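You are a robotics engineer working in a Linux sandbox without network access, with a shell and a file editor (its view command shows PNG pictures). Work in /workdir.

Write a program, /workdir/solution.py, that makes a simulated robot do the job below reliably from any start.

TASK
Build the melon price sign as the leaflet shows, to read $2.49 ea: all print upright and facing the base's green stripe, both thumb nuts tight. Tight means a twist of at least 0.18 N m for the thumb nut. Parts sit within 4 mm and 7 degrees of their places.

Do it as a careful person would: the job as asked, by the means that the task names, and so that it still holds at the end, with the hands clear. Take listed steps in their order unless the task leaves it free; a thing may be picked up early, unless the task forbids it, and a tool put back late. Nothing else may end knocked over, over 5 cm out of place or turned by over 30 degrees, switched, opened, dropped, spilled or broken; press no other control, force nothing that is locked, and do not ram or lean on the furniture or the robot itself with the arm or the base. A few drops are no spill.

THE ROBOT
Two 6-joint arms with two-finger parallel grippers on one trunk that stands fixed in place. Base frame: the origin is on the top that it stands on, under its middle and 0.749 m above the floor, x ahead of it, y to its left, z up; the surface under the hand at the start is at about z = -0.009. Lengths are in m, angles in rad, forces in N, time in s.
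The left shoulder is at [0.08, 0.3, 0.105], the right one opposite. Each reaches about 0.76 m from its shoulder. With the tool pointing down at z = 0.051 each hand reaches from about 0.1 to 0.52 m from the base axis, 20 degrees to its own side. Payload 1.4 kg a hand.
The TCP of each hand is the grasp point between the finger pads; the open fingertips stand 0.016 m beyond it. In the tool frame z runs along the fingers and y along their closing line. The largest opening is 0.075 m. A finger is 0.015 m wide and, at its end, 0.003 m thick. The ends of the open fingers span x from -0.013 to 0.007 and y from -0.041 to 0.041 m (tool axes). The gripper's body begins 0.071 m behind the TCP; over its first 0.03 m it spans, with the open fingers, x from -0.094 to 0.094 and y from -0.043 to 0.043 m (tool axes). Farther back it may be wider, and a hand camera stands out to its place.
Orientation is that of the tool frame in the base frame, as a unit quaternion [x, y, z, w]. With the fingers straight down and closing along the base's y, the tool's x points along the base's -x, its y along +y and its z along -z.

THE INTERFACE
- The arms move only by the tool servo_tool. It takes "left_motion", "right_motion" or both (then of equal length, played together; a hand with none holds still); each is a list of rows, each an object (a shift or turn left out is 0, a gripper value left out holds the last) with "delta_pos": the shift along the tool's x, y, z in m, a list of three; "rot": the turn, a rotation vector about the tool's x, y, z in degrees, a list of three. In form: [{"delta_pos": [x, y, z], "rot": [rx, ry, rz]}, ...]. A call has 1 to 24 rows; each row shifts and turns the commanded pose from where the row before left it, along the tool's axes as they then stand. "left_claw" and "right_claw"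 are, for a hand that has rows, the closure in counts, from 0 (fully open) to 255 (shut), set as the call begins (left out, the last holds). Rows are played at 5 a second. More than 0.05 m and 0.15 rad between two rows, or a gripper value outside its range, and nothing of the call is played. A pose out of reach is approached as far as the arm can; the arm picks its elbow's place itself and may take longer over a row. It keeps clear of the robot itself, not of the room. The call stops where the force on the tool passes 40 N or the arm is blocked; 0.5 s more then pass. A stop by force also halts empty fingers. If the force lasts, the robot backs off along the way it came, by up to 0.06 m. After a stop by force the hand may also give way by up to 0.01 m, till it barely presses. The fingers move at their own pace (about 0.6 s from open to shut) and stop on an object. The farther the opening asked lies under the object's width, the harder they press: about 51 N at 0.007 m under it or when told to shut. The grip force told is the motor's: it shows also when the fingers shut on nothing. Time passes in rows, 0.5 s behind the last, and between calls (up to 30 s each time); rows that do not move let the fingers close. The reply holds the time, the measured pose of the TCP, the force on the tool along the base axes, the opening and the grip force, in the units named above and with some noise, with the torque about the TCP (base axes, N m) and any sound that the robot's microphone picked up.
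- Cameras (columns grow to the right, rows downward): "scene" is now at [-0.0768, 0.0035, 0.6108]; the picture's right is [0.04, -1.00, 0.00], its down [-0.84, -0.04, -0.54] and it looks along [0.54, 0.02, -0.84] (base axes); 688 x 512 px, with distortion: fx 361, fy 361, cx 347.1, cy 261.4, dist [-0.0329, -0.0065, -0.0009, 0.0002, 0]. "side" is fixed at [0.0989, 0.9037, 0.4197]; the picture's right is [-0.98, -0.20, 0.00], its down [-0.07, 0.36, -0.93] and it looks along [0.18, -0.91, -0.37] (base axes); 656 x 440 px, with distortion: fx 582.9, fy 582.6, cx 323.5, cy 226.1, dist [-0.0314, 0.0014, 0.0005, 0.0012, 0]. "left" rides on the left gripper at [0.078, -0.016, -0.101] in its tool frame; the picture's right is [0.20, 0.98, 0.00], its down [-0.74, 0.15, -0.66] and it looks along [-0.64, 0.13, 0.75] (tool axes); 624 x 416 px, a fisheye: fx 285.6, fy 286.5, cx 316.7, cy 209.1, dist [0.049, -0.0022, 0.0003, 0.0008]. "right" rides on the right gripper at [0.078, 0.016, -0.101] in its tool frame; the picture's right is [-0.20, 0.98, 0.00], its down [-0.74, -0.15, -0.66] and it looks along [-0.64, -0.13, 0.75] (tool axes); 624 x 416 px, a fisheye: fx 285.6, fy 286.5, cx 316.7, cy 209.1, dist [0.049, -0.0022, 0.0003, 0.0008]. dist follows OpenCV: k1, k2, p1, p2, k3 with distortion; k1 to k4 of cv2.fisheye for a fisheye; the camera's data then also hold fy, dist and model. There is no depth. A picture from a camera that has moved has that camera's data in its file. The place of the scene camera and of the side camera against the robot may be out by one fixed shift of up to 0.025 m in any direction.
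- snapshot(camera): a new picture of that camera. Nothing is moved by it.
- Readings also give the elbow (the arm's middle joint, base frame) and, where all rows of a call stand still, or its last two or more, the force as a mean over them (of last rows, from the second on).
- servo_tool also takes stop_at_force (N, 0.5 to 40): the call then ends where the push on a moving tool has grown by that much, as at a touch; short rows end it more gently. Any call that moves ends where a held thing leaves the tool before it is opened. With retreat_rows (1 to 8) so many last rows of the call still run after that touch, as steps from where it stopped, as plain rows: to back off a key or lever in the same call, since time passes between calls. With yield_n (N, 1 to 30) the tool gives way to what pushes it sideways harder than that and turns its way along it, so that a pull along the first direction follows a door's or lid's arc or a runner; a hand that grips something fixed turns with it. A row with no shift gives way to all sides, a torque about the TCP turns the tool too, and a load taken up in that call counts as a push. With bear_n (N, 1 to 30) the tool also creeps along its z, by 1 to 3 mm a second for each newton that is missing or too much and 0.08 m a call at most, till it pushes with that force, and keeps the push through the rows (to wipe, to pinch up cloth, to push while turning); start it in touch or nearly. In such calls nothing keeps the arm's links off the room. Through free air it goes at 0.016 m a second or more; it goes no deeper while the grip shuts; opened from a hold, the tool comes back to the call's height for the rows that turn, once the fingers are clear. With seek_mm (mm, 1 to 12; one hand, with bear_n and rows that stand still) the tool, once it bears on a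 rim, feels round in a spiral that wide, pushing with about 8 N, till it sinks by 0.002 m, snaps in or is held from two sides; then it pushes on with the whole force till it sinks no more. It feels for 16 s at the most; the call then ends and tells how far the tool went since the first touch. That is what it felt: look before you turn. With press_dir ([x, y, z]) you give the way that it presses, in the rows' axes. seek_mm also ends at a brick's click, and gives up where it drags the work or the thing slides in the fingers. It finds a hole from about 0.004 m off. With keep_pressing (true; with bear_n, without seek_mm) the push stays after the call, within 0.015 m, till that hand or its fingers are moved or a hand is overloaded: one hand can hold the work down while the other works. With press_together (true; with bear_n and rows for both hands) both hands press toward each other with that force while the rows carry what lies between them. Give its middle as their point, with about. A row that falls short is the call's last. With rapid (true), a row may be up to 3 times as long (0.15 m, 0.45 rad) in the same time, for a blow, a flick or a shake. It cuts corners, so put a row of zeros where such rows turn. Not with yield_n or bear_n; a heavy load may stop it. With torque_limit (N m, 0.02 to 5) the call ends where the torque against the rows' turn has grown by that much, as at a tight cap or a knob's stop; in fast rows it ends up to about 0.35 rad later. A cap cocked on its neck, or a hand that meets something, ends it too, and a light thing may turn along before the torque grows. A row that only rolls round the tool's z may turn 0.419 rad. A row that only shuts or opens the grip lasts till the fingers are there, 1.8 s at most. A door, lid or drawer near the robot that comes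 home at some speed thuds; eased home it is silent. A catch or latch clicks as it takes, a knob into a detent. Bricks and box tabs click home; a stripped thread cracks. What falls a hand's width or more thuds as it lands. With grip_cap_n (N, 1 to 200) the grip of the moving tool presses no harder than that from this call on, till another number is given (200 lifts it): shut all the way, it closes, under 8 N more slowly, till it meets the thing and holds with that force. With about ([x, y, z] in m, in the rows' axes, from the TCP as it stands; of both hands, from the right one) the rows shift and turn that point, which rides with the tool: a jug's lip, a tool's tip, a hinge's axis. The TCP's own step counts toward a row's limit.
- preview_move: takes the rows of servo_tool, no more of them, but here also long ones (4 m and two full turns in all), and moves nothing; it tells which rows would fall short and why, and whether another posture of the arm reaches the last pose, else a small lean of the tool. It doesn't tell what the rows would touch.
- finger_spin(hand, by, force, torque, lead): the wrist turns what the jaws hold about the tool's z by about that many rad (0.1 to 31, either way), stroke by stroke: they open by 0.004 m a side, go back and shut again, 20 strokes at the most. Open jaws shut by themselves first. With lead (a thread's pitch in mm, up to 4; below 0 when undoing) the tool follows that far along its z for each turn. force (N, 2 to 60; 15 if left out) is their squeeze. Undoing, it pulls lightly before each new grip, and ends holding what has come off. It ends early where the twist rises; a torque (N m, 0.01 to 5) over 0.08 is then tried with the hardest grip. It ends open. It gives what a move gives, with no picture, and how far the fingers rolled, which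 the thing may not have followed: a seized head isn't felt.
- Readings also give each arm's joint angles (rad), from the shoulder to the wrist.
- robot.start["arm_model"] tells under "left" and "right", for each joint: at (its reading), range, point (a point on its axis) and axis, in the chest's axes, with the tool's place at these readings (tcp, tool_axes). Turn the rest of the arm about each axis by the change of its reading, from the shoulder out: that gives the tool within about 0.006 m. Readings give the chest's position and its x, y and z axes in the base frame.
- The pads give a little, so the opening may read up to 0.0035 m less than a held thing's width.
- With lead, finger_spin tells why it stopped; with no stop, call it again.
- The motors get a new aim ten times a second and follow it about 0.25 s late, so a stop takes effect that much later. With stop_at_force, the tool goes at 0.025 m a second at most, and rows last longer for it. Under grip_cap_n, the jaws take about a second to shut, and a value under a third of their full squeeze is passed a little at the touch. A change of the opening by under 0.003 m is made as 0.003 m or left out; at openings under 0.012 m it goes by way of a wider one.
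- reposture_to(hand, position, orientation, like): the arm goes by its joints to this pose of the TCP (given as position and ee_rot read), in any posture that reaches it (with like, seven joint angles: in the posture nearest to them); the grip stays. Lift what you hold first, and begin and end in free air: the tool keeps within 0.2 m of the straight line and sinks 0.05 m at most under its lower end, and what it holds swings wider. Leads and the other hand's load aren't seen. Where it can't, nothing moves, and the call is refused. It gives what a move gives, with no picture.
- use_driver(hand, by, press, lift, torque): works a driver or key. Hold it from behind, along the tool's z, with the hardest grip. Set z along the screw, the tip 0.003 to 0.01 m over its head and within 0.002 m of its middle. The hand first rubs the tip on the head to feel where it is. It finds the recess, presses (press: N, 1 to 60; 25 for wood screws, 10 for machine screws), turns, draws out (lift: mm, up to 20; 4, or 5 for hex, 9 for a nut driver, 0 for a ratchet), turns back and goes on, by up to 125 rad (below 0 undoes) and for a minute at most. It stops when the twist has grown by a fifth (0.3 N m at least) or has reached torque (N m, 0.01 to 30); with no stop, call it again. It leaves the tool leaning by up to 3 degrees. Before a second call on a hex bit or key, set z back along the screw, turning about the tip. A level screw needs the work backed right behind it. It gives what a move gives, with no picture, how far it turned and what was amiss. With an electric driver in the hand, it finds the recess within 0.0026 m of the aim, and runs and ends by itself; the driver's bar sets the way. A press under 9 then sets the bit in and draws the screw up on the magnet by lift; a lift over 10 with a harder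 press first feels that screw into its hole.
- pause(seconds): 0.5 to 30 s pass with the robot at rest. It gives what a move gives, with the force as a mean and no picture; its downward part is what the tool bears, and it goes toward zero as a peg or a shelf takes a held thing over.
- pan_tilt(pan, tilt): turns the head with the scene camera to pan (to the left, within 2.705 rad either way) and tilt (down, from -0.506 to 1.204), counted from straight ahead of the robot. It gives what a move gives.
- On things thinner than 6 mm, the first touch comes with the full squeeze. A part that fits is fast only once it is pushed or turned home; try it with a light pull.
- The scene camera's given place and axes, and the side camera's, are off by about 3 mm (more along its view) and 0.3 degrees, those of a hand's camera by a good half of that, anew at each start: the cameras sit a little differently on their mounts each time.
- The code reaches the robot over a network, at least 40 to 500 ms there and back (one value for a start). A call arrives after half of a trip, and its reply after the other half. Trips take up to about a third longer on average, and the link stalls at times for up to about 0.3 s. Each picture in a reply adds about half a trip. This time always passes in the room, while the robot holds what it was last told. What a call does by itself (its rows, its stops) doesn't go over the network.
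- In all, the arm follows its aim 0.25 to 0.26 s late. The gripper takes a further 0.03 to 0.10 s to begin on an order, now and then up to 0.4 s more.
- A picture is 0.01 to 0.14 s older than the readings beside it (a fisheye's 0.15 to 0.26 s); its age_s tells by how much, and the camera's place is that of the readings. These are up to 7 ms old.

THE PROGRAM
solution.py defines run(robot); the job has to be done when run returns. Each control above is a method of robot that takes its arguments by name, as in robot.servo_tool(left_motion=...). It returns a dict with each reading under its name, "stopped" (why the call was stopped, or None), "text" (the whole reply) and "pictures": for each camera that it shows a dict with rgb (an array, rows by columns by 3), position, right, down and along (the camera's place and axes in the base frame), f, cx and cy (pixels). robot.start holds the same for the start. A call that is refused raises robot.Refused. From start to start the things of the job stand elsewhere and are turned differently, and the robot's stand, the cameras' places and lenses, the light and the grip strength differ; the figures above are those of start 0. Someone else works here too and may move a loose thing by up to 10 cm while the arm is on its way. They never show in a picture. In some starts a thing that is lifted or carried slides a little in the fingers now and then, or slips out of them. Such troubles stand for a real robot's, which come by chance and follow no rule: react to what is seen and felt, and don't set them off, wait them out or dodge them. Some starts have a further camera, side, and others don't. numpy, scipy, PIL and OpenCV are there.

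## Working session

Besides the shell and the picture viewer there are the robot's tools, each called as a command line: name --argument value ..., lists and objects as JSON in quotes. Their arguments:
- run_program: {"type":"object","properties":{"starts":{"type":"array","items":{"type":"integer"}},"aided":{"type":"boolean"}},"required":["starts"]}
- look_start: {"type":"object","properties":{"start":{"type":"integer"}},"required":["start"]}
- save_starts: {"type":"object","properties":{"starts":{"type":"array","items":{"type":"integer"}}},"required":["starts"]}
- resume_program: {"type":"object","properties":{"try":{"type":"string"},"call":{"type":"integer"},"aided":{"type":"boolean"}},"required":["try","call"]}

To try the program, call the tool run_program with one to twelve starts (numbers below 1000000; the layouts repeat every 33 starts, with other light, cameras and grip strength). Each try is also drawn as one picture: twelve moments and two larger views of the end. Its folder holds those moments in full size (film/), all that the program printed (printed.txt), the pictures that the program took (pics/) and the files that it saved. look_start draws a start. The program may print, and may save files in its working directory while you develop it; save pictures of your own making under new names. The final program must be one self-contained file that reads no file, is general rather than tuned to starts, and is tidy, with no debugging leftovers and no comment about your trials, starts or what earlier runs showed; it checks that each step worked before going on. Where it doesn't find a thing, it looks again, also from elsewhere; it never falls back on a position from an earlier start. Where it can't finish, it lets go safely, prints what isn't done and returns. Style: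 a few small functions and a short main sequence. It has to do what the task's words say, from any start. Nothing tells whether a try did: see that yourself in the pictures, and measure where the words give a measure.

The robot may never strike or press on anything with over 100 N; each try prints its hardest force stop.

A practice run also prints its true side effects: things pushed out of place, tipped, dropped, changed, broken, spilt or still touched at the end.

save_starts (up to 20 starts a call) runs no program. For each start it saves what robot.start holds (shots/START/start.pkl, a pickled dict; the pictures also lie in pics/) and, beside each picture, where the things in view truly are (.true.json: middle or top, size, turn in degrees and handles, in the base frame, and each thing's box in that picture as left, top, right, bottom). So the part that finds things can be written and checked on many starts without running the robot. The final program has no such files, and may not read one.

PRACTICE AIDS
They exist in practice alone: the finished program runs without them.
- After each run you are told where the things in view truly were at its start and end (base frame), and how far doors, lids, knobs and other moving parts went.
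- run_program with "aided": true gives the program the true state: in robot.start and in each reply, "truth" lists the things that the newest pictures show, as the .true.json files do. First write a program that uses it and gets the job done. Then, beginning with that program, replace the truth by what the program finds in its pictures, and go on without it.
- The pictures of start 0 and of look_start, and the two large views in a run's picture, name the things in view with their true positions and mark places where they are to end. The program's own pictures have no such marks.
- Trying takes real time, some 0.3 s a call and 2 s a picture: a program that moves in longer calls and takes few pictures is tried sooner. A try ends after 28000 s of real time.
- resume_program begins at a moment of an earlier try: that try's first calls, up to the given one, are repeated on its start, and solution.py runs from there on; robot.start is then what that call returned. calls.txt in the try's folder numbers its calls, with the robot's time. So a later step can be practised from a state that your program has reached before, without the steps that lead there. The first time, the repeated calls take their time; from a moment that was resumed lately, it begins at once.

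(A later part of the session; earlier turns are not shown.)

```bash
cd /workdir && cat src/e_motion.py src/f_plan.py
```

```text
# ---------------------------------------------------------------- moving without touching

PARK = np.array([0, -.6, 1.45, 1.48, 0, 0])
ESCAPE = np.array([.025, .06, .12])
MAST = np.vstack([beads((0, 0, 10), (0, 0, 50), 58, 2), beads((-5, 0, 110), (-130, 0, 600), 35, 10)])


class Room:
    """All that an arm must keep clear of. Spared things are left out; postures are those of the other arm."""

    def __init__(self, arm, spared=(), postures=None):
        self.arm, self.load = arm, arm.held()
        solids = arm.cell.solids([self.load, *spared])
        self.poses, self.halves = inv([T for T, _ in solids]), np.array([half for _, half in solids])
        other = arm.other()
        groups = other.balls(other.q, 0)[:1]
        for q in [other.q] if postures is None else postures:
            groups += [(centres, radii + .012 * (radii > .03)) for centres, radii in other.balls(q, other.opening)[1:]]
        self.posts = np.vstack([MAST, np.column_stack(joined(groups))])

    def gaps(self, centres, radii):
        """Clearance of each ball from the surroundings."""
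        gap = ball_gaps(centres, radii, self.posts[:, :3], self.posts[:, 3])
        points = np.ascontiguousarray(centres.reshape(-1, 3).T)
        for T, half in zip(self.poses, self.halves):
            outside = np.maximum(np.abs(T[:3, :3] @ points + T[:3, 3:]) - half[:, None], 0)
            gap = np.minimum(gap, np.sqrt((outside ** 2).sum(0)).reshape(gap.shape) - radii)
        return gap

    def check(self, q, opening, loaded=False):
        """Centres and clearances of the arm's balls, for a list of readings q."""
        groups = self.arm.balls(q, opening)
        if loaded and self.load:
            points = self.load.shape.points
            groups.append((apply(self.arm.frames(q)[-1] @ self.load.local(), points), np.full(len(points), .002)))
        (centres, radii), outer = joined(groups[1:]), joined(groups[4:])
        gap = self.gaps(centres, radii)
        own = gap[:, -len(outer[1]):]
        np.minimum(own, ball_gaps(*outer, *joined(groups[:3])) + .005, out=own)
        return centres, gap

    def clearance(self, q, opening, loaded=False):
        return self.check(q, opening, loaded)[1].min(1) if len(q) else np.zeros(0)


def joined(groups):
    return np.concatenate([c for c, _ in groups], -2), np.concatenate([r for _, r in groups])


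def ball_gaps(centres, radii, others, other_radii):
    square = ((centres ** 2).sum(-1)[..., None] + (others ** 2).sum(-1)[..., None, :]
              - 2 * centres @ np.swapaxes(others, -1, -2))
    return (np.sqrt(np.abs(square)) - other_radii).min(-1) - radii


def route(arm, goal):
    """A joint path to the goal that keeps a margin, which may shrink only toward its two ends."""
    room, random = Room(arm), arm.cell.random
    end_centres, end_gaps = room.check(np.array([arm.q, goal]), arm.opening, True)
    end_margins = end_gaps - .3 * np.abs(end_gaps) - .001

    def free(a, b, margin=.025, growth=.15):
        for step in (.2, .025):
            q = np.linspace(a, b, int(np.abs(b - a).max() / step) + 3)
            centres, gaps = room.check(q, arm.opening, True)
            away = norm(centres[:, None] - end_centres, axis=-1)
            if wrist_radius(q).min() < .04 or (gaps < np.minimum(margin, (end_margins + growth * away).min(1))).any():
                return False
        return True

    if end_gaps[1].min() < -.004:
        return []
    if free(arm.q, goal):
        return [goal]
    trees = [[[arm.q]], [[goal]]]
    for tree in trees:
        T = arm.frames(tree[0][0])[-1]
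        for way_out in (T @ shift(z=-ESCAPE), shift(z=ESCAPE) @ T, T @ shift(ESCAPE, 0, -ESCAPE), T @ shift(-ESCAPE, 0, -ESCAPE)):
            path = tree[0]
            for via in np.clip(arm.joints(way_out), LOW, HIGH):
                if free(path[-1], via, growth=.06):
                    path = path + [via]
                    tree.append(path)
    for attempt in range(500):
        caution, boldness = (.025 - attempt * 3e-5, .15 - attempt * 2e-4), min(1, .15 + attempt / 80)
        via = arm.q + np.clip(random.uniform(-.3, 1.3), 0, 1) * (goal - arm.q)
        via[1:5] += random.uniform(0, boldness) * (PARK - via)[1:5]
        via = np.clip(via + random.normal(0, .4 * boldness * random.random(), 6), LOW + .03, HIGH - .03)
        reached = []
        for tree in trees:
            nearest = sorted(tree, key=lambda path: norm(path[-1] - via))[:3]
            reached.append(next((path + [via] for path in nearest if free(path[-1], via, *caution)), None))
            tree += filter(None, reached[-1:])
        if all(reached):
            rest, path = reached[0] + reached[1][-2::-1], []
            while len(rest) > 1:
                rest = rest[next(k for k in range(len(rest) - 1, 0, -1) if k == 1 or free(rest[0], rest[k])):]
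                path.append(rest[0])
            return path
    return []


def reach(arm, q):
    """Goes to the readings q if there is a free way; tells whether there was."""
    for load in filter(None, [arm.held(), arm.other().held()]):
        load.loosen(load.slide(2, 1))
    for _ in range(2):
        path = route(arm, np.clip(q, LOW, HIGH))
        if not path:
            return False
        arm.bias *= .3
        if arm.drive(path[:-1] + [np.clip(path[-1] + lead(arm, path[-1] - [arm.q, *path][-2]), LOW, HIGH)]):
            arm.trim_aim()
            break
    return True


def travel(arm, q):
    if not reach(arm, q):
        raise Setback(f'no free way for the {arm.hand} arm')


def lead(arm, step):
    """How far the command must run ahead for the joints to make this step against their friction."""
    return FRICTION * np.clip(step / .002, -1, 1) + arm.bias


def make_way(arm, postures):
    """Parks the arm high up and clear of the postures that the other arm is going to take."""
    parks = PARK + np.outer([0, .5, 1, -.5, 1.4], [SIDE[arm.hand], 0, 0, 0, 0, 0])
    parks[:, 5] = 0 if arm.held() else arm.q[5]
    theirs = joined([group for q in postures for group in arm.other().balls(q, .075)])
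    room = np.minimum(ball_gaps(*joined(arm.balls(parks, .075)[2:]), *theirs).min(1), .09)
    order = np.argsort((Room(arm, postures=[]).clearance(parks, .075) < .03) - room, kind='stable')
    return any(np.abs(arm.q - q).max() < .1 or reach(arm, q) for q in parks[order])


def park_both(cell):
    """Parks the arms in whichever order they get past each other."""
    for arm in 2 * cell.arms:
        make_way(arm, [arm.other().q])


def open_to(arm, opening):
    """Sets the opening of the empty hand, after withdrawing it if something is near the fingers."""
    if abs(arm.opening - opening) < .002:
        return
    if min(Room(arm).clearance(arm.q[None], w)[0] for w in np.linspace(arm.opening, opening, 4)) < .005:
        if not make_way(arm, [arm.other().q]):
            raise Setback(f'no room to open the {arm.hand} hand')
    arm.grip(opening)


def steer(arm, T, pace=.4):
    """Moves the tool in a straight line to a pose close by."""
    move, ahead = untwist(inv(arm.pose()) @ T), lead(arm, arm.joints(T) - arm.q)
    shares = np.linspace(0, 1, int(max(norm(move[:3]) / .015, norm(move[3:]) / .13)) + 2)[1:]
    arm.drive([np.clip(arm.joints(arm.pose() @ twist(move * u)) + ahead, LOW, HIGH) for u in shares], pace)


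def learn(arm, T, gain=.4):
    """Remembers by how much the joints fell short of the tool pose T."""
    bias = arm.bias + gain * (arm.joints(T) - arm.q)
    move = jacobian(arm.frames(arm.q), T[:3, 3]) @ bias
    arm.bias = bias / max(1, norm(move[:3]) / .009, norm(move[3:]) / .03, norm(bias) / .08)


def settle(arm, target, tolerance=.001, tries=4):
    """Steers until the tool is at the pose that target() gives."""
    for _ in range(tries):
        error = untwist(inv(arm.pose()) @ target())
        if norm(error[:3]) + .03 * norm(error[3:]) < tolerance:
            break
        steer(arm, target())
        learn(arm, target())


# ---------------------------------------------------------------- choosing grasps

RETREATS = np.array([[side, 0, -back, *lean, 0] for back in (.025, .045, .07, .1) for side in (0, -.035, .035)
                     for lean in ((0, 0), (0, .2), (0, -.2), (0, .4), (0, -.4), (.25, 0), (-.25, 0))])
WAYS_OUT = np.array([[PAD @ twist(share * retreat) @ inv(PAD) for share in (.2, .5, .75, 1)] for retreat in RETREATS])
STANDOFF = shift(z=-.04)
LIFT = .035
SPARE = .018
GRIP_SPOTS = {
    TILE: [(0, 54, 0), (-7, 55, .4), (7, 55, .4), (0, 34, 1), (0, 17, 1)],
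    POST: [(0, 125, .2), (0, 95, 0), (0, 60, .2), (0, 25, 1)],
    STRIP: [(x, z, .5 * (x == 0) + (z - 8) / 4) for x in (-45, 0, 45) for z in (8, 11, 15)] + [(-85, 12, 2), (85, 12, 2)],
    PANEL: [(x, z, .5 * (x == 0) + (z > 26)) for x in (-45, 0, 45) for z in (26, 37)],
    BAR: [(0, 9, 0), (-50, 9, .8), (50, 9, .8), (-85, 9, 3), (85, 9, 3), (-50, 3, 2), (50, 3, 2)],
    NUT: [(0, 11, 0), (0, 13, .2)],
    MELON: [(0, 28, 0), (0, 35, .3), (0, 20, .3), (-20, 34, 1), (20, 34, 1), (0, 12, 1)],
    STAR: [(0, 40, 0), (-15, 40, .7), (15, 40, .7), (0, 52, .3), (0, 24, .3), (0, 13, 1)]}
EDGE_SPOTS = {TILE: [(0, 20), (0, 48)], STRIP: [(-30, 9), (30, 9)], PANEL: [(-30, 23.5), (30, 23.5)], BAR: [(0, 6)],
              MELON: [(0, 42)], STAR: [(0, 39.5)], POST: [], NUT: []}
LEANS = PAD @ turn('x', np.array([0, .2, -.2, .4, -.4, .6, -.6])) @ inv(PAD)


def pinches_of(shape):
    """Where the pads may meet on the part, as (frame with y along the closing line, gripped width, cost)."""
    faces = [(np.eye(4), shape.size[1])]
    faces += [(turn('z', PI / 2), shape.size[0])] * (shape is POST)
    faces += [(turn('z', a), shape.size[0]) for a in np.radians(range(20, 180, 20))] * (shape is NUT)
    edges, span = (turn('x', PI / 2), shape.size[2]) if shape.size[0] > .1 else (turn('z', PI / 2), shape.size[0])
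    return ([(shift(x * MM, 0, z * MM) @ face, width, cost) for x, z, cost in GRIP_SPOTS[shape] for face, width in faces]
            + [(shift(x * MM, y, z * MM) @ edges, span, 4 + 300 * abs(y)) for x, z in EDGE_SPOTS[shape] for y in (-.006, 0, .006)])


def grasps_of(shape):
    """Tool poses in the part's frame, with the gripped width and a cost for each."""
    found = [(pinch @ turn('z', flip) @ turn('y', tilt) @ DOWN @ inv(PAD), width, cost)
             for pinch, width, cost in pinches_of(shape) for flip in (0, PI)
             for tilt in np.radians(np.r_[-45:46:5, 52.5:100:7.5, -52.5:-100:-7.5, 120:241:20])]
    poses, widths, costs = map(np.array, zip(*found))
    body = np.vstack([balls for link, balls in arm_balls('left', 0)[:-4] if link == 6])
    outside = np.abs(apply(poses, body[:, :3])[:, :, None] - shape.boxes[:, :3]) - shape.boxes[:, 3:]
    fits = (norm(np.maximum(outside, 0), axis=-1).min(-1) - body[:, 3]).min(-1) > .004
    return poses[fits], widths[fits], costs[fits]


def strain(room, stages):
    """Cost of each grasp from joint limits and clearance over stages (tool poses, openings); inf if it can't be."""
    joints = [room.arm.joints(tools) for tools, _ in stages]
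    spare = np.min([slack(q) for q in joints], 0)
    cost = np.where(spare > .025, (np.maximum(.2 - spare, 0) / .1) ** 2, np.inf)
    cost += (np.maximum(np.abs(joints[0][:, 4]) - .8, 0) / .4) ** 2 + (np.maximum(.8 - joints[0][:, 2], 0) / .3) ** 2
    gap = np.full(len(cost), .008)
    for q, (_, openings) in zip(joints, stages):
        for opening in np.unique(openings):
            some = np.isfinite(cost) & (openings == opening) & (gap > .001)
            gap[some] = np.minimum(gap[some], room.clearance(q[some], opening))
    return np.where(gap > .001, cost + ((.008 - gap) / .004) ** 2, np.inf)


def handling_cost(arm, part, way, poses, widths):
    """Cost of each grasp for taking the part along a way of poses, the last of which is a wish only."""
    room, tools = Room(arm, [part], postures=[]), way[0] @ poses
    stages = [(T @ poses, widths) for T in way[:-1]] + [(tools @ T, widths + SPARE) for T in shift(z=[0, -.012])]
    wishes = [(way[-1] @ poses, widths), (tools @ STANDOFF, widths + SPARE)]
    return strain(room, stages) + np.minimum(strain(room, wishes), 6) / 2 + np.arccos(np.clip(-tools[:, 2, 2], -1, 1)) ** 2


def way_out(arm, tool):
    """Stops, in the frame of a tool pose, on a free straight line to where the hand is well clear of everything."""
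    q = arm.joints(tool @ WAYS_OUT)
    gap = Room(arm).clearance(q.reshape(-1, 6), arm.opening).reshape(len(q), -1)
    worth = np.minimum(gap[:, -1], .025) + 4 * np.minimum(gap.min(1), .006) + np.minimum(slack(q).min(1), .03)
    return WAYS_OUT[np.argmax(worth - np.abs(RETREATS) @ [.1, 0, .04, .02, .005, 0])]


def above(arm, T, low, high):
    """The tool pose T raised as far as the arm can within the limits."""
    tools = shift(z=np.linspace(high, low, 8)) @ T
    q = arm.joints(tools[:-1])
    return tools[np.argmax(np.r_[(slack(q) > .02) & (Room(arm).clearance(q, arm.opening) > .002), True])]


def meeting_places(cell):
    """Poses between the arms at which a part might change hands."""
    places = shift(*cell.random.uniform([.24, -.08, .2], [.4, .08, .38], (700, 3)).T)
    places[:, :3, :3] = Rotation.random(700, random_state=1).as_matrix()
    return places


def hand_over_costs(arms, poses, widths, places):
    """Cost of a hand-over between each left and each right grasp, and the joint slack of each at each place."""
    hands, spare = [], []
    for arm, tools, width in zip(arms, poses, widths):
        balls = np.array([np.vstack([b for link, b in arm_balls(arm.hand, w + .004) if link == 6]) for w in width])
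        hands.append((apply(tools, balls[..., :3]), balls[0, :, 3] + .25 * np.maximum(-balls[0, :, 2], 0)))
        q = arm.joints(places @ tools[:, None])
        spare.append(np.minimum(slack(q), np.minimum(1.4 - np.abs(q[..., 4]), q[..., 2] - .5)))
    gap = np.array([ball_gaps(*hands[1], centres, hands[0][1]).min(1) for centres in hands[0][0]])
    chances = (spare[0] > .2).astype(float) @ (spare[1] > .2).T
    cost = 7 + (np.maximum(.02 - gap, 0) / .007) ** 2 + 10 / (chances + 1)
    return np.where((gap > .005) & (chances > 3), cost, np.inf), spare


def pick_costs(job, poses, widths):
    """Cost of each grasp for each arm to pick the part up; for a part far off it chooses a job.lean of the hand."""
    part = job.part
    way_up = shift(z=np.array([.003, .022 if part.shape is POST else .015, LIFT])) @ part.pose()
    options = []
    for lean in LEANS[:1 if isinstance(part.parent, Thing) else None]:
        costs = np.array([handling_cost(arm, part, way_up, poses @ lean, widths) for arm in part.cell.arms])
        options.append((np.sort(costs, None)[3] + 10 * abs(lean[1, 2]), lean, costs))
    _, job.lean, costs = min(options, key=first)
    return costs


def plan(cell, job):
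    """The cheapest chain of (arm, grasp, width) from where the part is to its seat; it also chooses job.turn."""
    part, (poses, widths, costs) = job.part, grasps_of(job.part.shape)
    if part.parent in cell.arms:
        poses, widths, costs = np.r_[poses, [inv(part.local())]], np.r_[widths, part.parent.opening], np.r_[costs, 0]
        begin = np.full((2, len(poses)), np.inf)
        begin[cell.arms.index(part.parent), -1] = 0
    else:
        begin = pick_costs(job, poses, widths) + costs
    finish = [[handling_cost(arm, part, job.way() @ turn('z', a), poses, widths) for a in job.turns] for arm in cell.arms]
    turns, finish = np.argmin(finish, 1), np.min(finish, 1) + costs
    cost, chain = (begin + finish).min(), [np.unravel_index(np.argmin(begin + finish), begin.shape)]
    for allowance in (7, 18, 20, 24, 30) * (part.shape is not NUT):
        if cost > begin.min() + finish.min() + allowance:
            cost, chain = min((cost, chain), chain_of_hands(cell, (poses, widths, costs), begin, finish, job.chain))
    if part.shape in (NUT, BAR) and cost > begin.min() + finish.min() + 25 * (1 + job.relays):
        side, k = np.unravel_index(np.argmin(begin), begin.shape)
        return [(cell.arms[side], poses[k], widths[k]), cell.table]
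    if not np.isfinite(cost):
        raise Setback(f'no grasp for the {part.name}')
    job.turn, job.chain, job.cost = job.turns[turns[chain[-1]]], [k for _, k in chain[1:]], cost
    return [(cell.arms[side], poses[k], widths[k]) for side, k in chain]


def chain_of_hands(cell, grasps, begin, finish, favourites):
    """Shortest way over hand-overs among some of the grasps; returns its cost and a list of (side, grasp number)."""
    poses, widths, costs = grasps
    chosen = [np.unique([*np.argsort(begin[side])[:60], *np.argsort(finish[side])[:60], *favourites,
                         *np.argsort((1 + costs) * cell.random.random(len(poses)))[:90]]) for side in (0, 1)]
    across = hand_over_costs(cell.arms, [poses[k] for k in chosen], [widths[k] for k in chosen], meeting_places(cell))[0]
    nodes = [(side, k) for side in (0, 1) for k in chosen[side]]
    steps, n = np.full((len(nodes),) * 2, np.inf), len(across)
    steps[:n, n:], steps[n:, :n] = across + costs[chosen[1]] / 2, across.T + costs[chosen[0]] / 2
    last = to_go = np.array([finish[node] for node in nodes])
    for _ in range(3):
        to_go = np.minimum(to_go, (steps + to_go).min(1))
    chain = [np.argmin([begin[node] for node in nodes] + to_go)]
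    while to_go[chain[-1]] < last[chain[-1]]:
        chain.append(np.argmin(steps[chain[-1]] + to_go))
    return begin[nodes[chain[0]]] + to_go[chain[0]], [nodes[i] for i in chain]


def viewpoints(arm, focus, postures=None, distances=(.14, .4)):
    """Readings at which the arm is well clear and its camera has the point in view."""
    random, count = arm.cell.random, 9000
    cameras = np.tile(np.eye(4), (count, 1, 1))
    cameras[:, :3, :3] = Rotation.from_quat(random.normal(size=(count, 4))).as_matrix()
    aside = turn('y', random.uniform(-.6, .6, count)) @ turn('x', random.uniform(-.5, -.1, count))
    q = arm.joints(shift(*focus) @ cameras @ shift(z=-random.uniform(*distances, count)) @ aside @ inv(arm.camera.local()))
    q = q[(slack(q) > .08) & (np.abs(q[:, 4]) < 1.2) & (q[:, 2] > .5) & (links(arm.hand, q)[-1][:, 2, 3] > .06)]
    return q[Room(arm, postures=postures).clearance(q, .075) > .025]


def doubt_after(arm, q, other_q, things, wanted):
    """Variance left in the wanted combinations of numbers after a picture of things, with the arms at these readings."""
    here, arm.q, arm.other().q = (arm.q, arm.other().q), q, other_q
    *_, numbers, _, H = View(arm).edges(things)
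    arm.q, arm.other().q = here
    cov = 9 * arm.cell.belief.cov + 1e-7 * np.eye(H.shape[1])
    information = inv(cov) + H.T / (.2 + .06 * np.bincount(numbers)[numbers]) @ H
    return np.trace(wanted @ np.linalg.solve(information, wanted.T))


def take_view(arm, things, focus, wanted, postures):
    """Moves the empty hand to where its camera will tell most about the wanted numbers, clear of the other arm's postures."""
    choices = viewpoints(arm, focus, postures)
    eyes = (arm.frames(choices)[-1] @ arm.camera.local())[:, :3, 3] - focus
    eyes /= norm(eyes, axis=1)[:, None]
    edge_on = (np.abs(eyes @ things[0].pose()[:3, 1]) < .35) & (things[0].shape not in (POST, NUT))
    choices = choices[(eyes[:, 2] > .3) & (~edge_on | (np.sum(~edge_on & (eyes[:, 2] > .3)) < 3))][:60]
    open_to(arm, .075)
    return any(reach(arm, q) for q in sorted(choices, key=lambda q: doubt_after(arm, q, postures[0], things, wanted))[:4])


def point_sway(frame, point):
    """How a point of the room that rides on the frame shifts with the uncertain numbers."""
    return (adjoint(shift(*-point)) @ frame.sway())[:3]
```

```bash
cd /workdir && sed -n 1,275p src/h_task.py
```

```text
# ---------------------------------------------------------------- taking and handing over

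def approach(arm, part, grasp, opening):
    """Goes to the part and closes in on it by sight, until it is between the open fingers."""
    open_to(arm, opening)
    near, halfway, _, far = way_out(arm, part.pose() @ grasp)
    travel(arm, arm.joints(part.pose() @ grasp @ far))
    for stop, tolerance in ((far, .002), (halfway, .002), (near, .002), (np.eye(4), .001)):
        if look(arm, part).lacks(part) and not arm.other().held():
            raise Astray(f'the {part.name} is not where it was')
        settle(arm, lambda: part.pose() @ grasp @ stop, tolerance)


def close_on(arm, part, width):
    arm.grip(0, wait=4)
    note('GRIP', arm.opening * 1000)
    if not max(.001, width - .006) < arm.opening < width + .002:
        let_go(arm, width)
        raise Astray(f'the {part.name} is not between the fingers')


def take_hold(arm, part, grasp, width, lean=np.eye(4)):
    approach(arm, part, grasp @ lean, min(width + SPARE, .075))
    close_on(arm, part, width)
    slip = untwist(inv(arm.pose()) @ part.pose() @ grasp) * [1, 0, 1, 0, 1, 0]
    part.attach(arm, twist(slip) @ inv(grasp), doubt(.5, .7, grasp))
    part.loosen(part.slide(1, 1.5))


def deepened(arm, job, grasp, width):
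    """A grasp close to the ground, lowered until the fingertips touch down or would be in the way at the seat."""
    pose = job.part.pose()
    grasps = inv(pose) @ shift(z=-np.arange(0, .006, .0005)) @ pose @ grasp
    touching = Room(arm, [job.part]).clearance(arm.joints(pose @ grasps @ job.lean), width) < -.0003
    cost = handling_cost(arm, job.part, job.way() @ turn('z', job.turn), grasps, np.full(len(grasps), width))
    return grasps[np.argmax(touching | (cost > cost[0] + 5)) * touching.any()]


def pick(arm, job, grasp, width):
    part = job.part
    make_way(arm.other(), [arm.joints(part.pose() @ grasp @ job.lean @ STANDOFF)])
    part.homes = [(part.parent, part.local(), 2 * part.play())]
    part.loosen(part.play())
    take_hold(arm, part, deepened(arm, job, grasp, width), width, job.lean)
    for T in (shift(z=.008) @ arm.pose(), above(arm, arm.pose(), .03, .06)):
        steer(arm, T, pace=.15)
    look(arm, part)


def hold_out(arm, part):
    """Holds the part between the arms with its front toward the other hand's side."""
    places = np.vstack([meeting_places(arm.cell) for _ in range(3)])
    tools, room = places @ inv(part.local()), Room(arm, postures=[])
    cost = strain(room, [(tools, np.full(len(tools), arm.opening))]) + places[:, :3, 1] @ [-1, -2 * SIDE[arm.hand], 2]
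    q = arm.joints(tools[np.argsort(cost)[:40]])
    q = q[np.argmax(np.minimum(room.clearance(q, arm.opening, True), .04))]
    make_way(arm.other(), [q])
    travel(arm, q)


def find_in_hand(part):
    """Finds anew, with both cameras, how a held part sits between the fingers."""
    arm = part.parent
    hold_out(arm, part)
    photos = close_ups(arm.cell, (arm.pose() @ PAD)[:3, 3]) + [Photo(arm)]
    slips = PAD @ shift(z=np.array([[0], [.008]])) @ turn('y', np.linspace(-1, 1, 11)) @ inv(PAD)
    choose(photos, part, [(arm, T, part.slide(4, 4)) for T in slips.reshape(-1, 4, 4) @ part.rest], detail=.25)


def hand_over(arm, part, grasp, width):
    """The arm takes the part out of the other hand."""
    giver, places = arm.other(), np.vstack([meeting_places(arm.cell) for _ in range(3)])
    hold, openings = places @ inv(part.local()), np.full(len(places), width + SPARE)
    cost = strain(Room(arm, [part], []), [(places @ grasp, openings), (places @ grasp @ STANDOFF, openings)])
    cost += strain(Room(giver, postures=[]), [(hold, openings), (hold @ STANDOFF, openings)])
    places, hold, cost = (a[np.isfinite(cost)] for a in (places, hold, cost))
    if not len(places):
        raise Setback(f'no place to hand over the {part.name}')
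    gap = np.minimum(Room(giver, postures=[]).clearance(giver.joints(hold), giver.opening, True),
                     Room(arm, [part], []).clearance(arm.joints(places @ grasp @ STANDOFF), width + SPARE))
    cost += (np.maximum(.05 - gap, 0) / .015) ** 2 + .3 * norm(giver.joints(hold) - giver.q, axis=1)
    meeting = giver.joints(hold[np.argmin(cost)])
    make_way(arm, [meeting])
    travel(giver, meeting)
    look(giver)
    take_hold(arm, part, grasp, width)
    let_go(giver, giver.opening)
    look(arm)


def let_go(arm, width):
    arm.grip(width + SPARE, wait=3)
    steer(arm, arm.pose() @ way_out(arm, arm.pose())[-1])


def put_down(arm):
    """Sets the held part on a free patch of the table, if possible where both arms reach it; upright if it stands well."""
    cell, part, room = arm.cell, arm.held(), Room(arm, postures=[])
    x, y, yaw = cell.random.uniform([.14, -.5, -PI], [.5, .5, PI], (3000, 3)).T
    spots = cell.table.pose() @ shift(x, y) @ turn('z', yaw)
    if part.shape not in (NUT, BAR):
        spots = spots @ shift(z=max(apply(part.local(), part.shape.points)[:, 2].max(), .016)) @ DOWN @ part.local()
    tools, openings = spots @ inv(part.local()), np.full(len(spots), arm.opening + SPARE)
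    cost = strain(room, [(shift(z=z) @ tools, openings) for z in (.004, LIFT)])
    room.poses, room.halves = room.poses[1:], room.halves[1:]
    space = room.gaps(apply(spots, part.shape.points), 0).min(1)
    cost += np.where(space > .015, .3 / np.clip(space, .015, .1), np.inf)
    cost += sum(40 * np.maximum(np.hypot(x - .06, y - .3 * s) - .42, 0) for s in SIDE.values())
    if not np.isfinite(cost.min()):
        raise Setback(f'no room to put down the {part.name}')
    spot, tool = spots[np.argmin(cost)], tools[np.argmin(cost)]
    make_way(arm.other(), [arm.joints(tool)])
    travel(arm, arm.joints(shift(z=LIFT) @ tool))
    settle(arm, lambda: shift(z=.006) @ tool, .002)
    steer(arm, shift(z=-.003) @ tool, pace=.1)
    part.attach(cell.table, inv(cell.table.pose()) @ spot, doubt([3, 3, 0], [0, 0, 2]))
    let_go(arm, arm.opening)
    look(arm)


def choose_twin(cell, job):
    """Of two like parts that are still to be had, lets the job take the handier one."""
    def cost():
        try:
            return job.cost if plan(cell, job)[-1] is not cell.table else 100
        except Setback:
            return np.inf

    def swap():
        a.__dict__, b.__dict__ = b.__dict__, a.__dict__
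        a.name, b.name = b.name, a.name

    a, b = job.part, cell.things[job.part.name.replace(' 1', ' 2')]
    if a is not b and a.parent not in cell.arms:
        before = cost()
        swap()
        if cost() > before:
            swap()


def fetch(cell, job):
    """Gets the part into the hand that can seat it."""
    for _ in range(8):
        if job.part.unread and job.part.parent in cell.arms:
            hold_out(job.part.parent, job.part)
            find_front(cell, job.part)
            continue
        (arm, *grip), *rest = plan(cell, job)
        if job.part.parent is not arm:
            pick(arm, job, *grip)
        elif not rest:
            return arm
        elif rest[0] is cell.table:
            job.relays += 1
            put_down(arm)
        else:
            hand_over(arm.other(), job.part, *rest[0][1:])
    raise Setback(f'no hand can seat the {job.part.name}')


# ---------------------------------------------------------------- seating

THREAD = .005
TIP = .22


class Job:
    """A part and its way in: marks are where its two ends enter, as (thing, x, z); depth is how far it then sinks.

    It comes down from the height rise, keeping aside along x from the part next to it."""

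    def __init__(self, part, marks, half, depth, rise=.02, aside=0., turns=(0,)):
        self.part, self.marks, self.half, self.depth = part, marks, half, depth
        self.rise, self.aside, self.turns = rise, aside, turns
        self.turn, self.lean, self.long = 0, LEANS[0], half > .1
        self.cameras, self.chain, self.relays, self.unseen = [], [], 0, 0

    def mouth(self, end=0):
        """The frame where the end -1 or 1 of the part, or its middle, enters."""
        frames = [host.pose() @ shift(x, 0, z) for host, x, z in self.marks]
        a, b = (T[:3, 3] for T in frames)
        y = np.cross(frames[0][:3, 2] + frames[1][:3, 2], b - a)
        axes = np.transpose([b - a, y, np.cross(b - a, y)])
        T = shift(*(a + b + end * (b - a)) / 2)
        T[:3, :3] = axes / norm(axes, axis=0)
        return T

    def seat(self):
        return self.mouth() @ shift(z=-self.depth)

    def place(self):
        """The part's seat as (host, pose on it, doubt)."""
        host = self.marks[0][0].root() if self.long else self.marks[0][0]
        return host, inv(host.pose()) @ self.seat(), self.part.play()

    def seated(self):
        return self.part.parent is self.place()[0] and all(norm(self.miss(end) + self.depth * UP) < .0045 for end in (-1, 1))

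    def way(self):
        """Poses that the hand has to take the part through; less is asked of a grasp that is already made."""
        held = self.part.parent in self.part.cell.arms
        swings = [turn('z', a) @ shift(z=z) for a in (-.6, .6) for z in (-THREAD, 0)] * (self.part.shape is NUT and not held)
        return self.seat() @ np.array([shift(z=.002 * held), *swings, *shift(self.aside, 0, self.depth + np.array([.009, self.rise]))])

    def foot(self, end=0):
        return turn('z', -self.turn) @ shift(end * self.half)

    def miss(self, end=0):
        """Where that end of the part is against its mouth."""
        return (inv(self.mouth(end)) @ self.part.pose() @ self.foot(end))[:3, 3]

    def tool(self, offset, end=0):
        """The tool pose that holds that end at an offset from its mouth."""
        return self.mouth(end) @ offset @ inv(self.part.local() @ self.foot(end))


def watch(job):
    """Looks at the part and its seat, both of which may have given a little."""
    arm = job.cameras[0]
    if arm.held():
        job.part.loosen(job.part.slide(.2, .3))
    shake(arm.cell)
    photos = [look(camera) for camera in job.cameras]
    note('   ..', job.miss(-1) * 1000, job.miss(1) * 1000, arm.cell.last[arm.hand + '_contact_force'])
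    job.unseen = (job.unseen + 1) * any(arm.held() and photo.lacks(job.part) for photo in photos)
    return photos


def shake(cell):
    """The parts of the sign may have rocked in their seats, or come back to rest."""
    base, *parts = cell.load_of(cell.things['base'])
    for part in parts:
        cell.belief.blur(part.at, .8 * part.play(), keep=.6)


def wanted(job):
    rows = []
    for end, (host, _, _) in zip((-1, 1), job.marks):
        point = job.mouth(end)[:3, 3]
        rows.append(job.mouth()[:3, :3].T @ (point_sway(job.part, point) - point_sway(host, point)))
    return np.vstack(rows)


def call_watcher(arm, job):
    """Brings the other camera to watch the part go in."""
    postures = [arm.joints(job.tool(shift(z=z)) @ back) for z in (.006, -job.depth) for back in (np.eye(4), STANDOFF)] + [arm.q]
    things = [job.part] + arm.cell.load_of(arm.cell.things['base'])
    if take_view(arm.other(), things, job.mouth()[:3, 3], wanted(job) * np.tile([.7, 1, .5], 2)[:, None], postures):
        job.cameras.append(arm.other())


def enter(arm, job, end, slant):
    """Lines an end of the part up over its mouth and lowers it; tells whether it went in."""
    def hover(height):
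        steer(arm, job.tool(shift(z=height) @ slant, end))
        learn(arm, job.tool(shift(z=height if height > .002 else job.miss(end)[2]) @ slant, end))

    def astray():
        return max(np.abs((job.miss(e) - slant[:3, 3])[:2] * [.4 if end else 1, 1]).max() for e in ([end] if end else [-1, 1]))

    for attempt in range(4):
        for _ in range(3):
            hover(.003)
            if astray() < .0006:
                break
        watch(job)
        if job.unseen > 5:
            raise Astray(f'the {job.part.name} has shifted in the hand')
        if job.miss(end)[2] > .01:
            raise Setback(f'the {job.part.name} is caught on the way to its seat')
        if astray() < .0008:
            break
    height = min(job.miss(end)[2], .003)
```

```bash
cd /workdir && sed -n 276,524p src/h_task.py; cat dev/hooks.py dev/m3.py
```

```text
    while job.miss(end)[2] > -.003:
        if job.miss(end)[2] - height > (.004 if end else .007):
            return False
        height -= .002
        note('down', height * 1000)
        hover(height)
        watch(job)
    return True


def push_home(arm, job):
    """Pushes the part down to its seat, rocking it where it sticks; tells whether it got there."""
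    angle = min(.04, .0015 / job.half)
    for rock in [np.eye(4)] + [turn(axis, s * a) for axis, a in zip('zyx', (angle, angle, .04)) for s in (1, -1)]:
        height = job.miss()[2]
        while job.miss()[2] - height < .007 and height > -job.depth - .01:
            height = min(height, job.miss()[2]) - (.012 if height > .02 - job.depth else .004)
            steer(arm, job.tool(shift(z=height) @ rock), pace=.15)
            note('push', height * 1000, job.miss() * 1000)
            if job.long:
                watch(job)
        steer(arm, arm.pose())
        watch(job)
        if job.miss()[2] < .003 - job.depth:
            return job.miss()[2] > -.008 - job.depth
    return False


def bring(arm, job):
    """Carries the part over its seat, where both cameras see it."""
    def overhead():
        return above(arm, job.tool(shift(job.aside)), .01, job.rise)

    make_way(arm.other(), [arm.joints(job.tool(shift(z=z))) for z in (0, job.rise)])
    travel(arm, arm.joints(overhead()))
    job.cameras, job.unseen = [arm], 0
    if watch(job)[0].lacks(arm.cell.things['base']):
        raise Astray('the base is not where it was')
    call_watcher(arm, job)
    watch(job)
    settle(arm, overhead, .002)


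def put_in(arm, job, ends, slants):
    """Lowers the part and lets these ends enter one after the other, each at its slant."""
    steer(arm, job.tool(shift(job.aside, 0, .009) @ slants[0], ends[0]), pace=.2)
    watch(job)
    for end, slant in zip(ends, slants):
        note('STEP', end)
        if not any(enter(arm, job, end, slant) for _ in range(4)):
            raise Setback(f'the {job.part.name} does not go in')


def tip_in(arm, job):
    """Puts a topper's tab in corner first, slides it to the end of the slot and rights it."""
    tools = np.array([job.tool(turn('y', TIP * end), end) for end in (-1, 1)])
    end = 2 * np.argmin(strain(Room(arm, postures=[]), [(tools, np.full(2, arm.opening))]).clip(0, 50) - slack(arm.joints(tools))) - 1
    put_in(arm, job, [end], [shift(-.003 * end) @ turn('y', TIP * end)])
    for angle in np.linspace(TIP, 0, 4):
        steer(arm, job.tool(shift(.0015 * end, 0, -.006) @ turn('y', angle * end), end), pace=.15)
        watch(job)


def seat(arm, job):
    bring(arm, job)
    if job.part.shape in (MELON, STAR):
        tip_in(arm, job)
    elif job.long:
        ends = int(np.sign((inv(job.mouth()) @ arm.camera.pose())[0, 3])) * np.array([1, -1])
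        put_in(arm, job, ends, shift(-.002 * ends * (job.part.shape is not BAR)) @ turn('y', .052 * ends[0]))
    else:
        put_in(arm, job, [0], [np.eye(4)])
    if not push_home(arm, job):
        raise Setback(f'the {job.part.name} sticks')
    job.part.attach(*job.place())
    job.turn = 0
    let_go(arm, arm.opening)
    if all(photo.lacks(job.part) for photo in watch(job)):
        lose(arm.cell, job)
        raise Astray(f'the {job.part.name} did not stay in its place')
    note('SITS', job.miss(-1) * 1000, job.miss(1) * 1000)


# ---------------------------------------------------------------- tightening

STROKE_STEP = .12
TIGHT = .36


def longest_stroke(cell, nut):
    """The arm, the grasp and the angles about the stud for the longest clockwise stroke."""
    angles, strokes = np.arange(PI, -2 * PI, -STROKE_STEP), []
    for arm, tilt in itertools.product(cell.arms, np.radians(range(15, 41, 5))):
        grasp, room = shift(z=.013 + .0025 * tilt) @ turn('y', -tilt) @ DOWN @ inv(PAD), Room(arm, [nut], [])
        stages = [(nut.pose() @ shift(z=z - nut.local()[2, 3]) @ turn('z', angles) @ grasp, 0 * angles + .04) for z in (.154, .161)]
        cost = strain(room, stages)
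        for good, run in itertools.groupby(range(len(angles)), lambda k: cost[k] < 5):
            run = list(run)
            if good and len(run) > 4:
                strokes.append((min(len(run), 20) - 12 * tilt, arm, grasp, angles[run][:22]))
    if not strokes:
        raise Setback(f'no hand can turn the {nut.name}')
    return max(strokes, key=first)[1:]


def swing(arm, nut, grasp, angles, **options):
    q = arm.joints(nut.pose() @ turn('z', angles) @ grasp)
    return arm.drive(np.clip(q[1:] + lead(arm, np.diff(q, axis=0)), LOW, HIGH), **options)


def swung(arm, nut, grasp, angles):
    """How many of the angles of a stroke the hand has passed."""
    return np.argmin(norm(arm.joints(nut.pose() @ turn('z', angles) @ grasp) - arm.q, axis=1))


def pull_tight(arm, nut, grasp, angles):
    """Turns on in small steps until the twist has been high enough twice running; tells whether it was."""
    twists = [0]
    for angle in np.arange(angles[swung(arm, nut, grasp, angles)], angles[-1], -.03):
        swing(arm, nut, shift(z=-.002) @ grasp, np.array([angle + .03, angle]))
        twists.append(arm.torque[2])
        if min(twists[-2:]) > TIGHT:
            break
    note('twists', 100 * np.array(twists))
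    return min(twists[-2:]) > TIGHT


def tighten(cell, job):
    """Runs the nut down its stud stroke by stroke, until it holds the full twist right from a fresh grip."""
    nut, snug = job.part, False
    arm, grasp, angles = longest_stroke(cell, nut)
    note('STROKES', arm.hand, np.degrees(np.ptp(angles)), np.degrees(np.arccos(-grasp[2, 2])))
    make_way(arm.other(), arm.joints(nut.pose() @ turn('z', angles[::3]) @ grasp))
    job.cameras, start = [arm], turn('z', angles[0]) @ grasp
    approach(arm, nut, turn('z', angles[len(angles) // 2]) @ grasp, .04)
    for _ in range(80):
        swing(arm, nut, grasp, angles[max(swung(arm, nut, grasp, angles), 1)::-1])
        watch(job)
        settle(arm, lambda: nut.pose() @ start, .0015, 2)
        close_on(arm, nut, NUT.size[0])
        resists = snug or not swing(arm, nut, shift(z=-.001) @ grasp, angles, torque_limit=.2)
        pulled = resists and pull_tight(arm, nut, grasp, angles)
        turned = swung(arm, nut, grasp, angles) * STROKE_STEP
        tight, snug, sunk = snug and pulled and turned < .4, arm.torque[2] > .2, turned / (2 * PI) * MM
        note('STROKE', turned, nut.local()[2, 3] * 1000, arm.torque[2], cell.last[arm.hand + '_contact_force'])
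        nut.attach(nut.parent, shift(STUD * MM, 0, np.clip(nut.local()[2, 3] - sunk, .154, .161)), doubt(.3, [.3, .3, 0]))
        arm.grip(.04)
        if tight:
            let_go(arm, NUT.size[0])
            if job.miss()[2] > -job.depth - THREAD / 2:
                raise Setback(f'the {nut.name} binds before it is down')
            return
    raise Setback(f'the {nut.name} does not get tight')


# ---------------------------------------------------------------- the job


def jobs_of(things):
    base, bar, posts = things['base'], things['cross bar'], [things['post 1'], things['post 2']]

    def into(name, host, x, half, depth, **options):
        return Job(things[name], [(host, x + end * half, host.shape.size[2]) for end in (-1, 1)], abs(half), depth, **options)

    jobs = [into(f'tile {sign}', base, .041 * (i - 2), .018, .012, rise=.07, aside=.007)
            for i, sign in enumerate(['$', '2.', '4', '9', 'ea'])]
    jobs += [into(f'post {i}', base, -.116 * s, .012 * s, .019, rise=.07, aside=-.009) for i, s in ((1, 1), (2, -1))]
    jobs += [Job(things[name], [(post, .0057, .143) for post in posts], .1103, depth, rise=.03)
             for name, depth in (('origin strip', .0665), ('name panel', .049))]
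    jobs += [Job(bar, [(post, STUD * MM, .167) for post in posts], .119, .024, turns=(0, PI))]
    jobs += [Job(things[f'nut {i + 1}'], [(post, STUD * MM + x, .167) for x in (-MM, MM)], MM, .0075,
                 turns=np.radians(range(0, 360, 30))) for i, post in enumerate(posts)]
    return jobs + [into('melon topper', bar, -.045, .012, .009), into('star topper', bar, .045, .012, .009)]


def lose(cell, job):
    """Gives up the part's place; it may be back where it came from, in its seat or anywhere on the table."""
    job.part.homes, job.part.fallen, job.turn = job.part.homes[:1] + [job.place()], True, 0
    job.part.attach(cell.table, AWAY, doubt(0, 0))


def regroup(cell, job):
    """After a setback: feels whether the part is still held, and if so draws it out of its seat."""
    arm = job.part.parent
    if arm in cell.arms:
        arm.grip(0, wait=4)
        if arm.opening < .001:
            return lose(cell, job)
        job.part.loosen(job.part.slide(3, 3))
        look(arm)
        if norm(job.miss()[:2]) < .01 and job.miss()[2] < .008:
            steer(arm, shift(z=.012 - job.miss()[2]) @ arm.pose(), pace=.15)


def fit(cell, job):
    for thing in (cell.things['base'], job.part):
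        if len(thing.unread) > 1:
            find_front(cell, thing)
    if not job.seated():
        choose_twin(cell, job)
        seat(fetch(cell, job), job)
    if job.part.shape is NUT:
        tighten(cell, job)


def persist(cell, job):
    """Fits one part, trying again after setbacks."""
    trouble = None
    for attempt in range(10):
        try:
            if trouble:
                regroup(cell, job)
                park_both(cell)
                job.part.fallen |= isinstance(trouble, Astray) and attempt > 1
                if isinstance(trouble, Astray) or attempt % 3 == 0 or job.part.lost():
                    take_stock(cell, [cell.things['base'], job.part])
                    if job.part.parent in cell.arms:
                        find_in_hand(job.part)
            return fit(cell, job)
        except Setback as setback:
            print(f'{job.part.name}: {setback}')
            note('SETBACK', setback)
            trouble = setback
    raise trouble


def withdraw(arm):
    """Leaves the hand empty and clear of everything."""
    try:
        if arm.held():
            put_down(arm)
        make_way(arm, [arm.other().q])
    except Setback as setback:
        print(f'The {arm.hand} hand stays where it is: {setback}')


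def run(robot):
    cell, jobs = Cell(robot), []
    try:
        explore(cell)
        jobs = jobs_of(cell.things)
        while jobs:
            persist(cell, jobs[0])
            del jobs[0]
        print('The sign is built.')
    except (Setback, robot.Refused) as reason:
        print(f'Not done ({reason}):', ', '.join(job.part.name for job in jobs) or 'the whole sign')
    for arm in sorted(cell.arms, key=lambda arm: not arm.held()):
        withdraw(arm)


# ---- development hooks
import pickle, time
np.set_printoptions(precision=1, suppress=True, linewidth=200)
LOG = open('log.txt', 'w'); CELL = []; NPIC = [0]; TRUTH = {}
def note(*a):
    print('%4.0f' % (CELL[0].last['time'] if CELL else 0), *[('%.2f' % x if isinstance(x, float) else x) for x in a], file=LOG, flush=True)
_read = Cell.read
def read_(self, reply):
    self.last = reply; CELL[:] = [self]; _read(self, reply)
Cell.read = read_
def freeze(cell):
    names = {id(a): a.hand for a in cell.arms}; names.update({id(t): n for n, t in cell.things.items()}); names[id(cell.table)] = 'table'
    shapes = {id(v): k for k, v in globals().items() if isinstance(v, Shape)}
    return dict(v=1, mean=cell.belief.mean.copy(), cov=cell.belief.cov.astype(np.float64), time=cell.last['time'], calls=cell.robot.calls,
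        things=[(n, shapes[id(t.shape)], names[id(t.parent)], t.rest, t.at) for n, t in cell.things.items()],
        arms=[{k: getattr(a, k) for k in ('q', 'lash', 'bias', 'aim', 'bend', 'opening', 'wood') if hasattr(a, k)} | dict(mount=a.camera.rest) for a in cell.arms])
class Spy:
    def __init__(s, robot): s.r, s.start, s.Refused, s.calls = robot, robot.start, robot.Refused, 0
    def __getattr__(s, name):
        def call(**kw):
            r = getattr(s.r, name)(**kw); s.calls += 1
            if r.get('stopped'): note('STOP', r['stopped'])
            for l in r.get('text', '').split('\n'):
                if l.strip() and 'joints allow' not in l and not l.startswith(('time', 'left_', 'right_', 'chest', 'head ', 'taken', 'stops so far')): note(l[:200])
            if name == 'snapshot':
                NPIC[0] += 1
                for t in r.get('truth', []): TRUTH[t['name']] = t
                with open('shots.pkl', 'ab') as f: pickle.dump((kw['camera'], freeze(CELL[0]), r.get('truth')), f)
            return r
        return call
_look = look
def look(arm, *a, **k):
    before = arm.pose(); t = time.process_time(); p = _look(arm, *a, **k)
    note('  pic', NPIC[0], arm.hand[0], untwist(inv(before) @ arm.pose())[:3] * 1000, ' '.join('%s:%d/%d' % (x.name.replace(' ', '')[-7:], p.found[x], p.expected[x]) for x in p.expected if p.expected[x] > 4 and (p.share(x) < .5 or x.parent in arm.cell.arms or x.name == 'base')))
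    return p
_plan = plan
def plan(cell, job):
    t = time.process_time(); c = _plan(cell, job)
    note('PLAN', job.part.name, 'call', cell.robot.calls, [(a.hand, (G @ PAD)[[0, 2], 3].round(3).tolist(), round(np.degrees(np.arctan2(G[2, 0], -G[2, 2])))) for a, G, w in c[:1 if c[-1] is cell.table else 9]] + [('T', 0, '')] * (c[-1] is cell.table), time.process_time() - t)
    return c
def from_truth(cell):
    by = collections.defaultdict(list)
    for t in cell.robot.start['truth']: by[t['name']].append(shift(*t['centre'][:2]) @ turn('z', np.radians(t['yaw'])))
    flat = doubt([6, 6, 0], [0, 0, 1.5])
    add = lambda n, s, T: Thing(cell, n, s, cell.table, T, flat)
    add('base', BASE, by['sign base'][0]); add('cross bar', BAR, by['cross bar'][0])
    for i in (1, 2): add(f'nut {i}', NUT, by['thumb nut'][i - 1])
    h = add('tile holder', TILE_HOLDER, by['dollar tile'][0] @ shift(.027, .035))
    for i, n in enumerate('9 $ 7 2. 5 ea 4 3.'.split()):
        Thing(cell, 'tile ' + n, TILE, h, shift((i % 4 - 1.5) * .054, *((-.035, .006) if i < 4 else (.035, .038))), doubt(.3, .5))
    h = add('post holder', POST_HOLDER, by['star topper'][0] @ shift(-.028))
    for n, s, x, z in (('post 1', POST, -.102, .005), ('post 2', POST, -.042, .005), ('star topper', STAR, .028, .015), ('melon topper', MELON, .11, .015)):
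        Thing(cell, n, s, h, shift(x, 0, z), doubt(.4, .3))
    h = add('panel holder', PANEL_HOLDER, by['name panel'][0] @ shift(0, -.025))
    Thing(cell, 'name panel', PANEL, h, shift(0, .025, .004), doubt(.4, .3))
    S = by['origin strip'][0]
    if norm((inv(h.local()) @ S)[:2, 3] - [0, -.025]) < .006: Thing(cell, 'origin strip', STRIP, h, shift(0, -.025, .008), doubt(.4, .3))
    else: add('origin strip', STRIP, S)
def begin(robot):
    st = {k: v for k, v in robot.start.items()}; pickle.dump(st, open('start.pkl', 'wb'))
    cell = Cell(Spy(robot)); cell.read(robot.start); return cell
def resume(robot, run, pic):
    """Goes on from the belief saved with a picture of an earlier try."""
    f = open(f'/workdir/runs/{run}/shots.pkl', 'rb')
    for _ in range(pic): _, st, _ = pickle.load(f)
    now = robot.start; spy = Spy(robot); spy.start = pickle.load(open(f'/workdir/runs/{run}/start.pkl', 'rb')); pickle.dump(spy.start, open('start.pkl', 'wb'))
    cell = Cell(spy); by = {a.hand: a for a in cell.arms}; by['table'] = cell.table; spy.calls = st['calls']
    for n, s, p, rest, at in st['things']: by[n] = Thing(cell, n, globals()[s], None, rest, doubt(0, 0)); by[n].at = at
    for n, s, p, rest, at in st['things']: by[n].parent = by[p]
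    for a, d in zip(cell.arms, st['arms']): a.__dict__.update(d); a.camera.rest = d['mount']
    cell.belief.mean, cell.belief.cov = st['mean'], st['cov']; cell.read(robot.pause(seconds=.5))
    return cell
_run = run
def run(robot):
    pickle.dump(dict(robot.start), open('start.pkl', 'wb')); _init = Cell.__init__
    def init(s, r): _init(s, r); s.last = r.start; CELL[:] = [s]
    Cell.__init__ = init; _run(Spy(robot))
```

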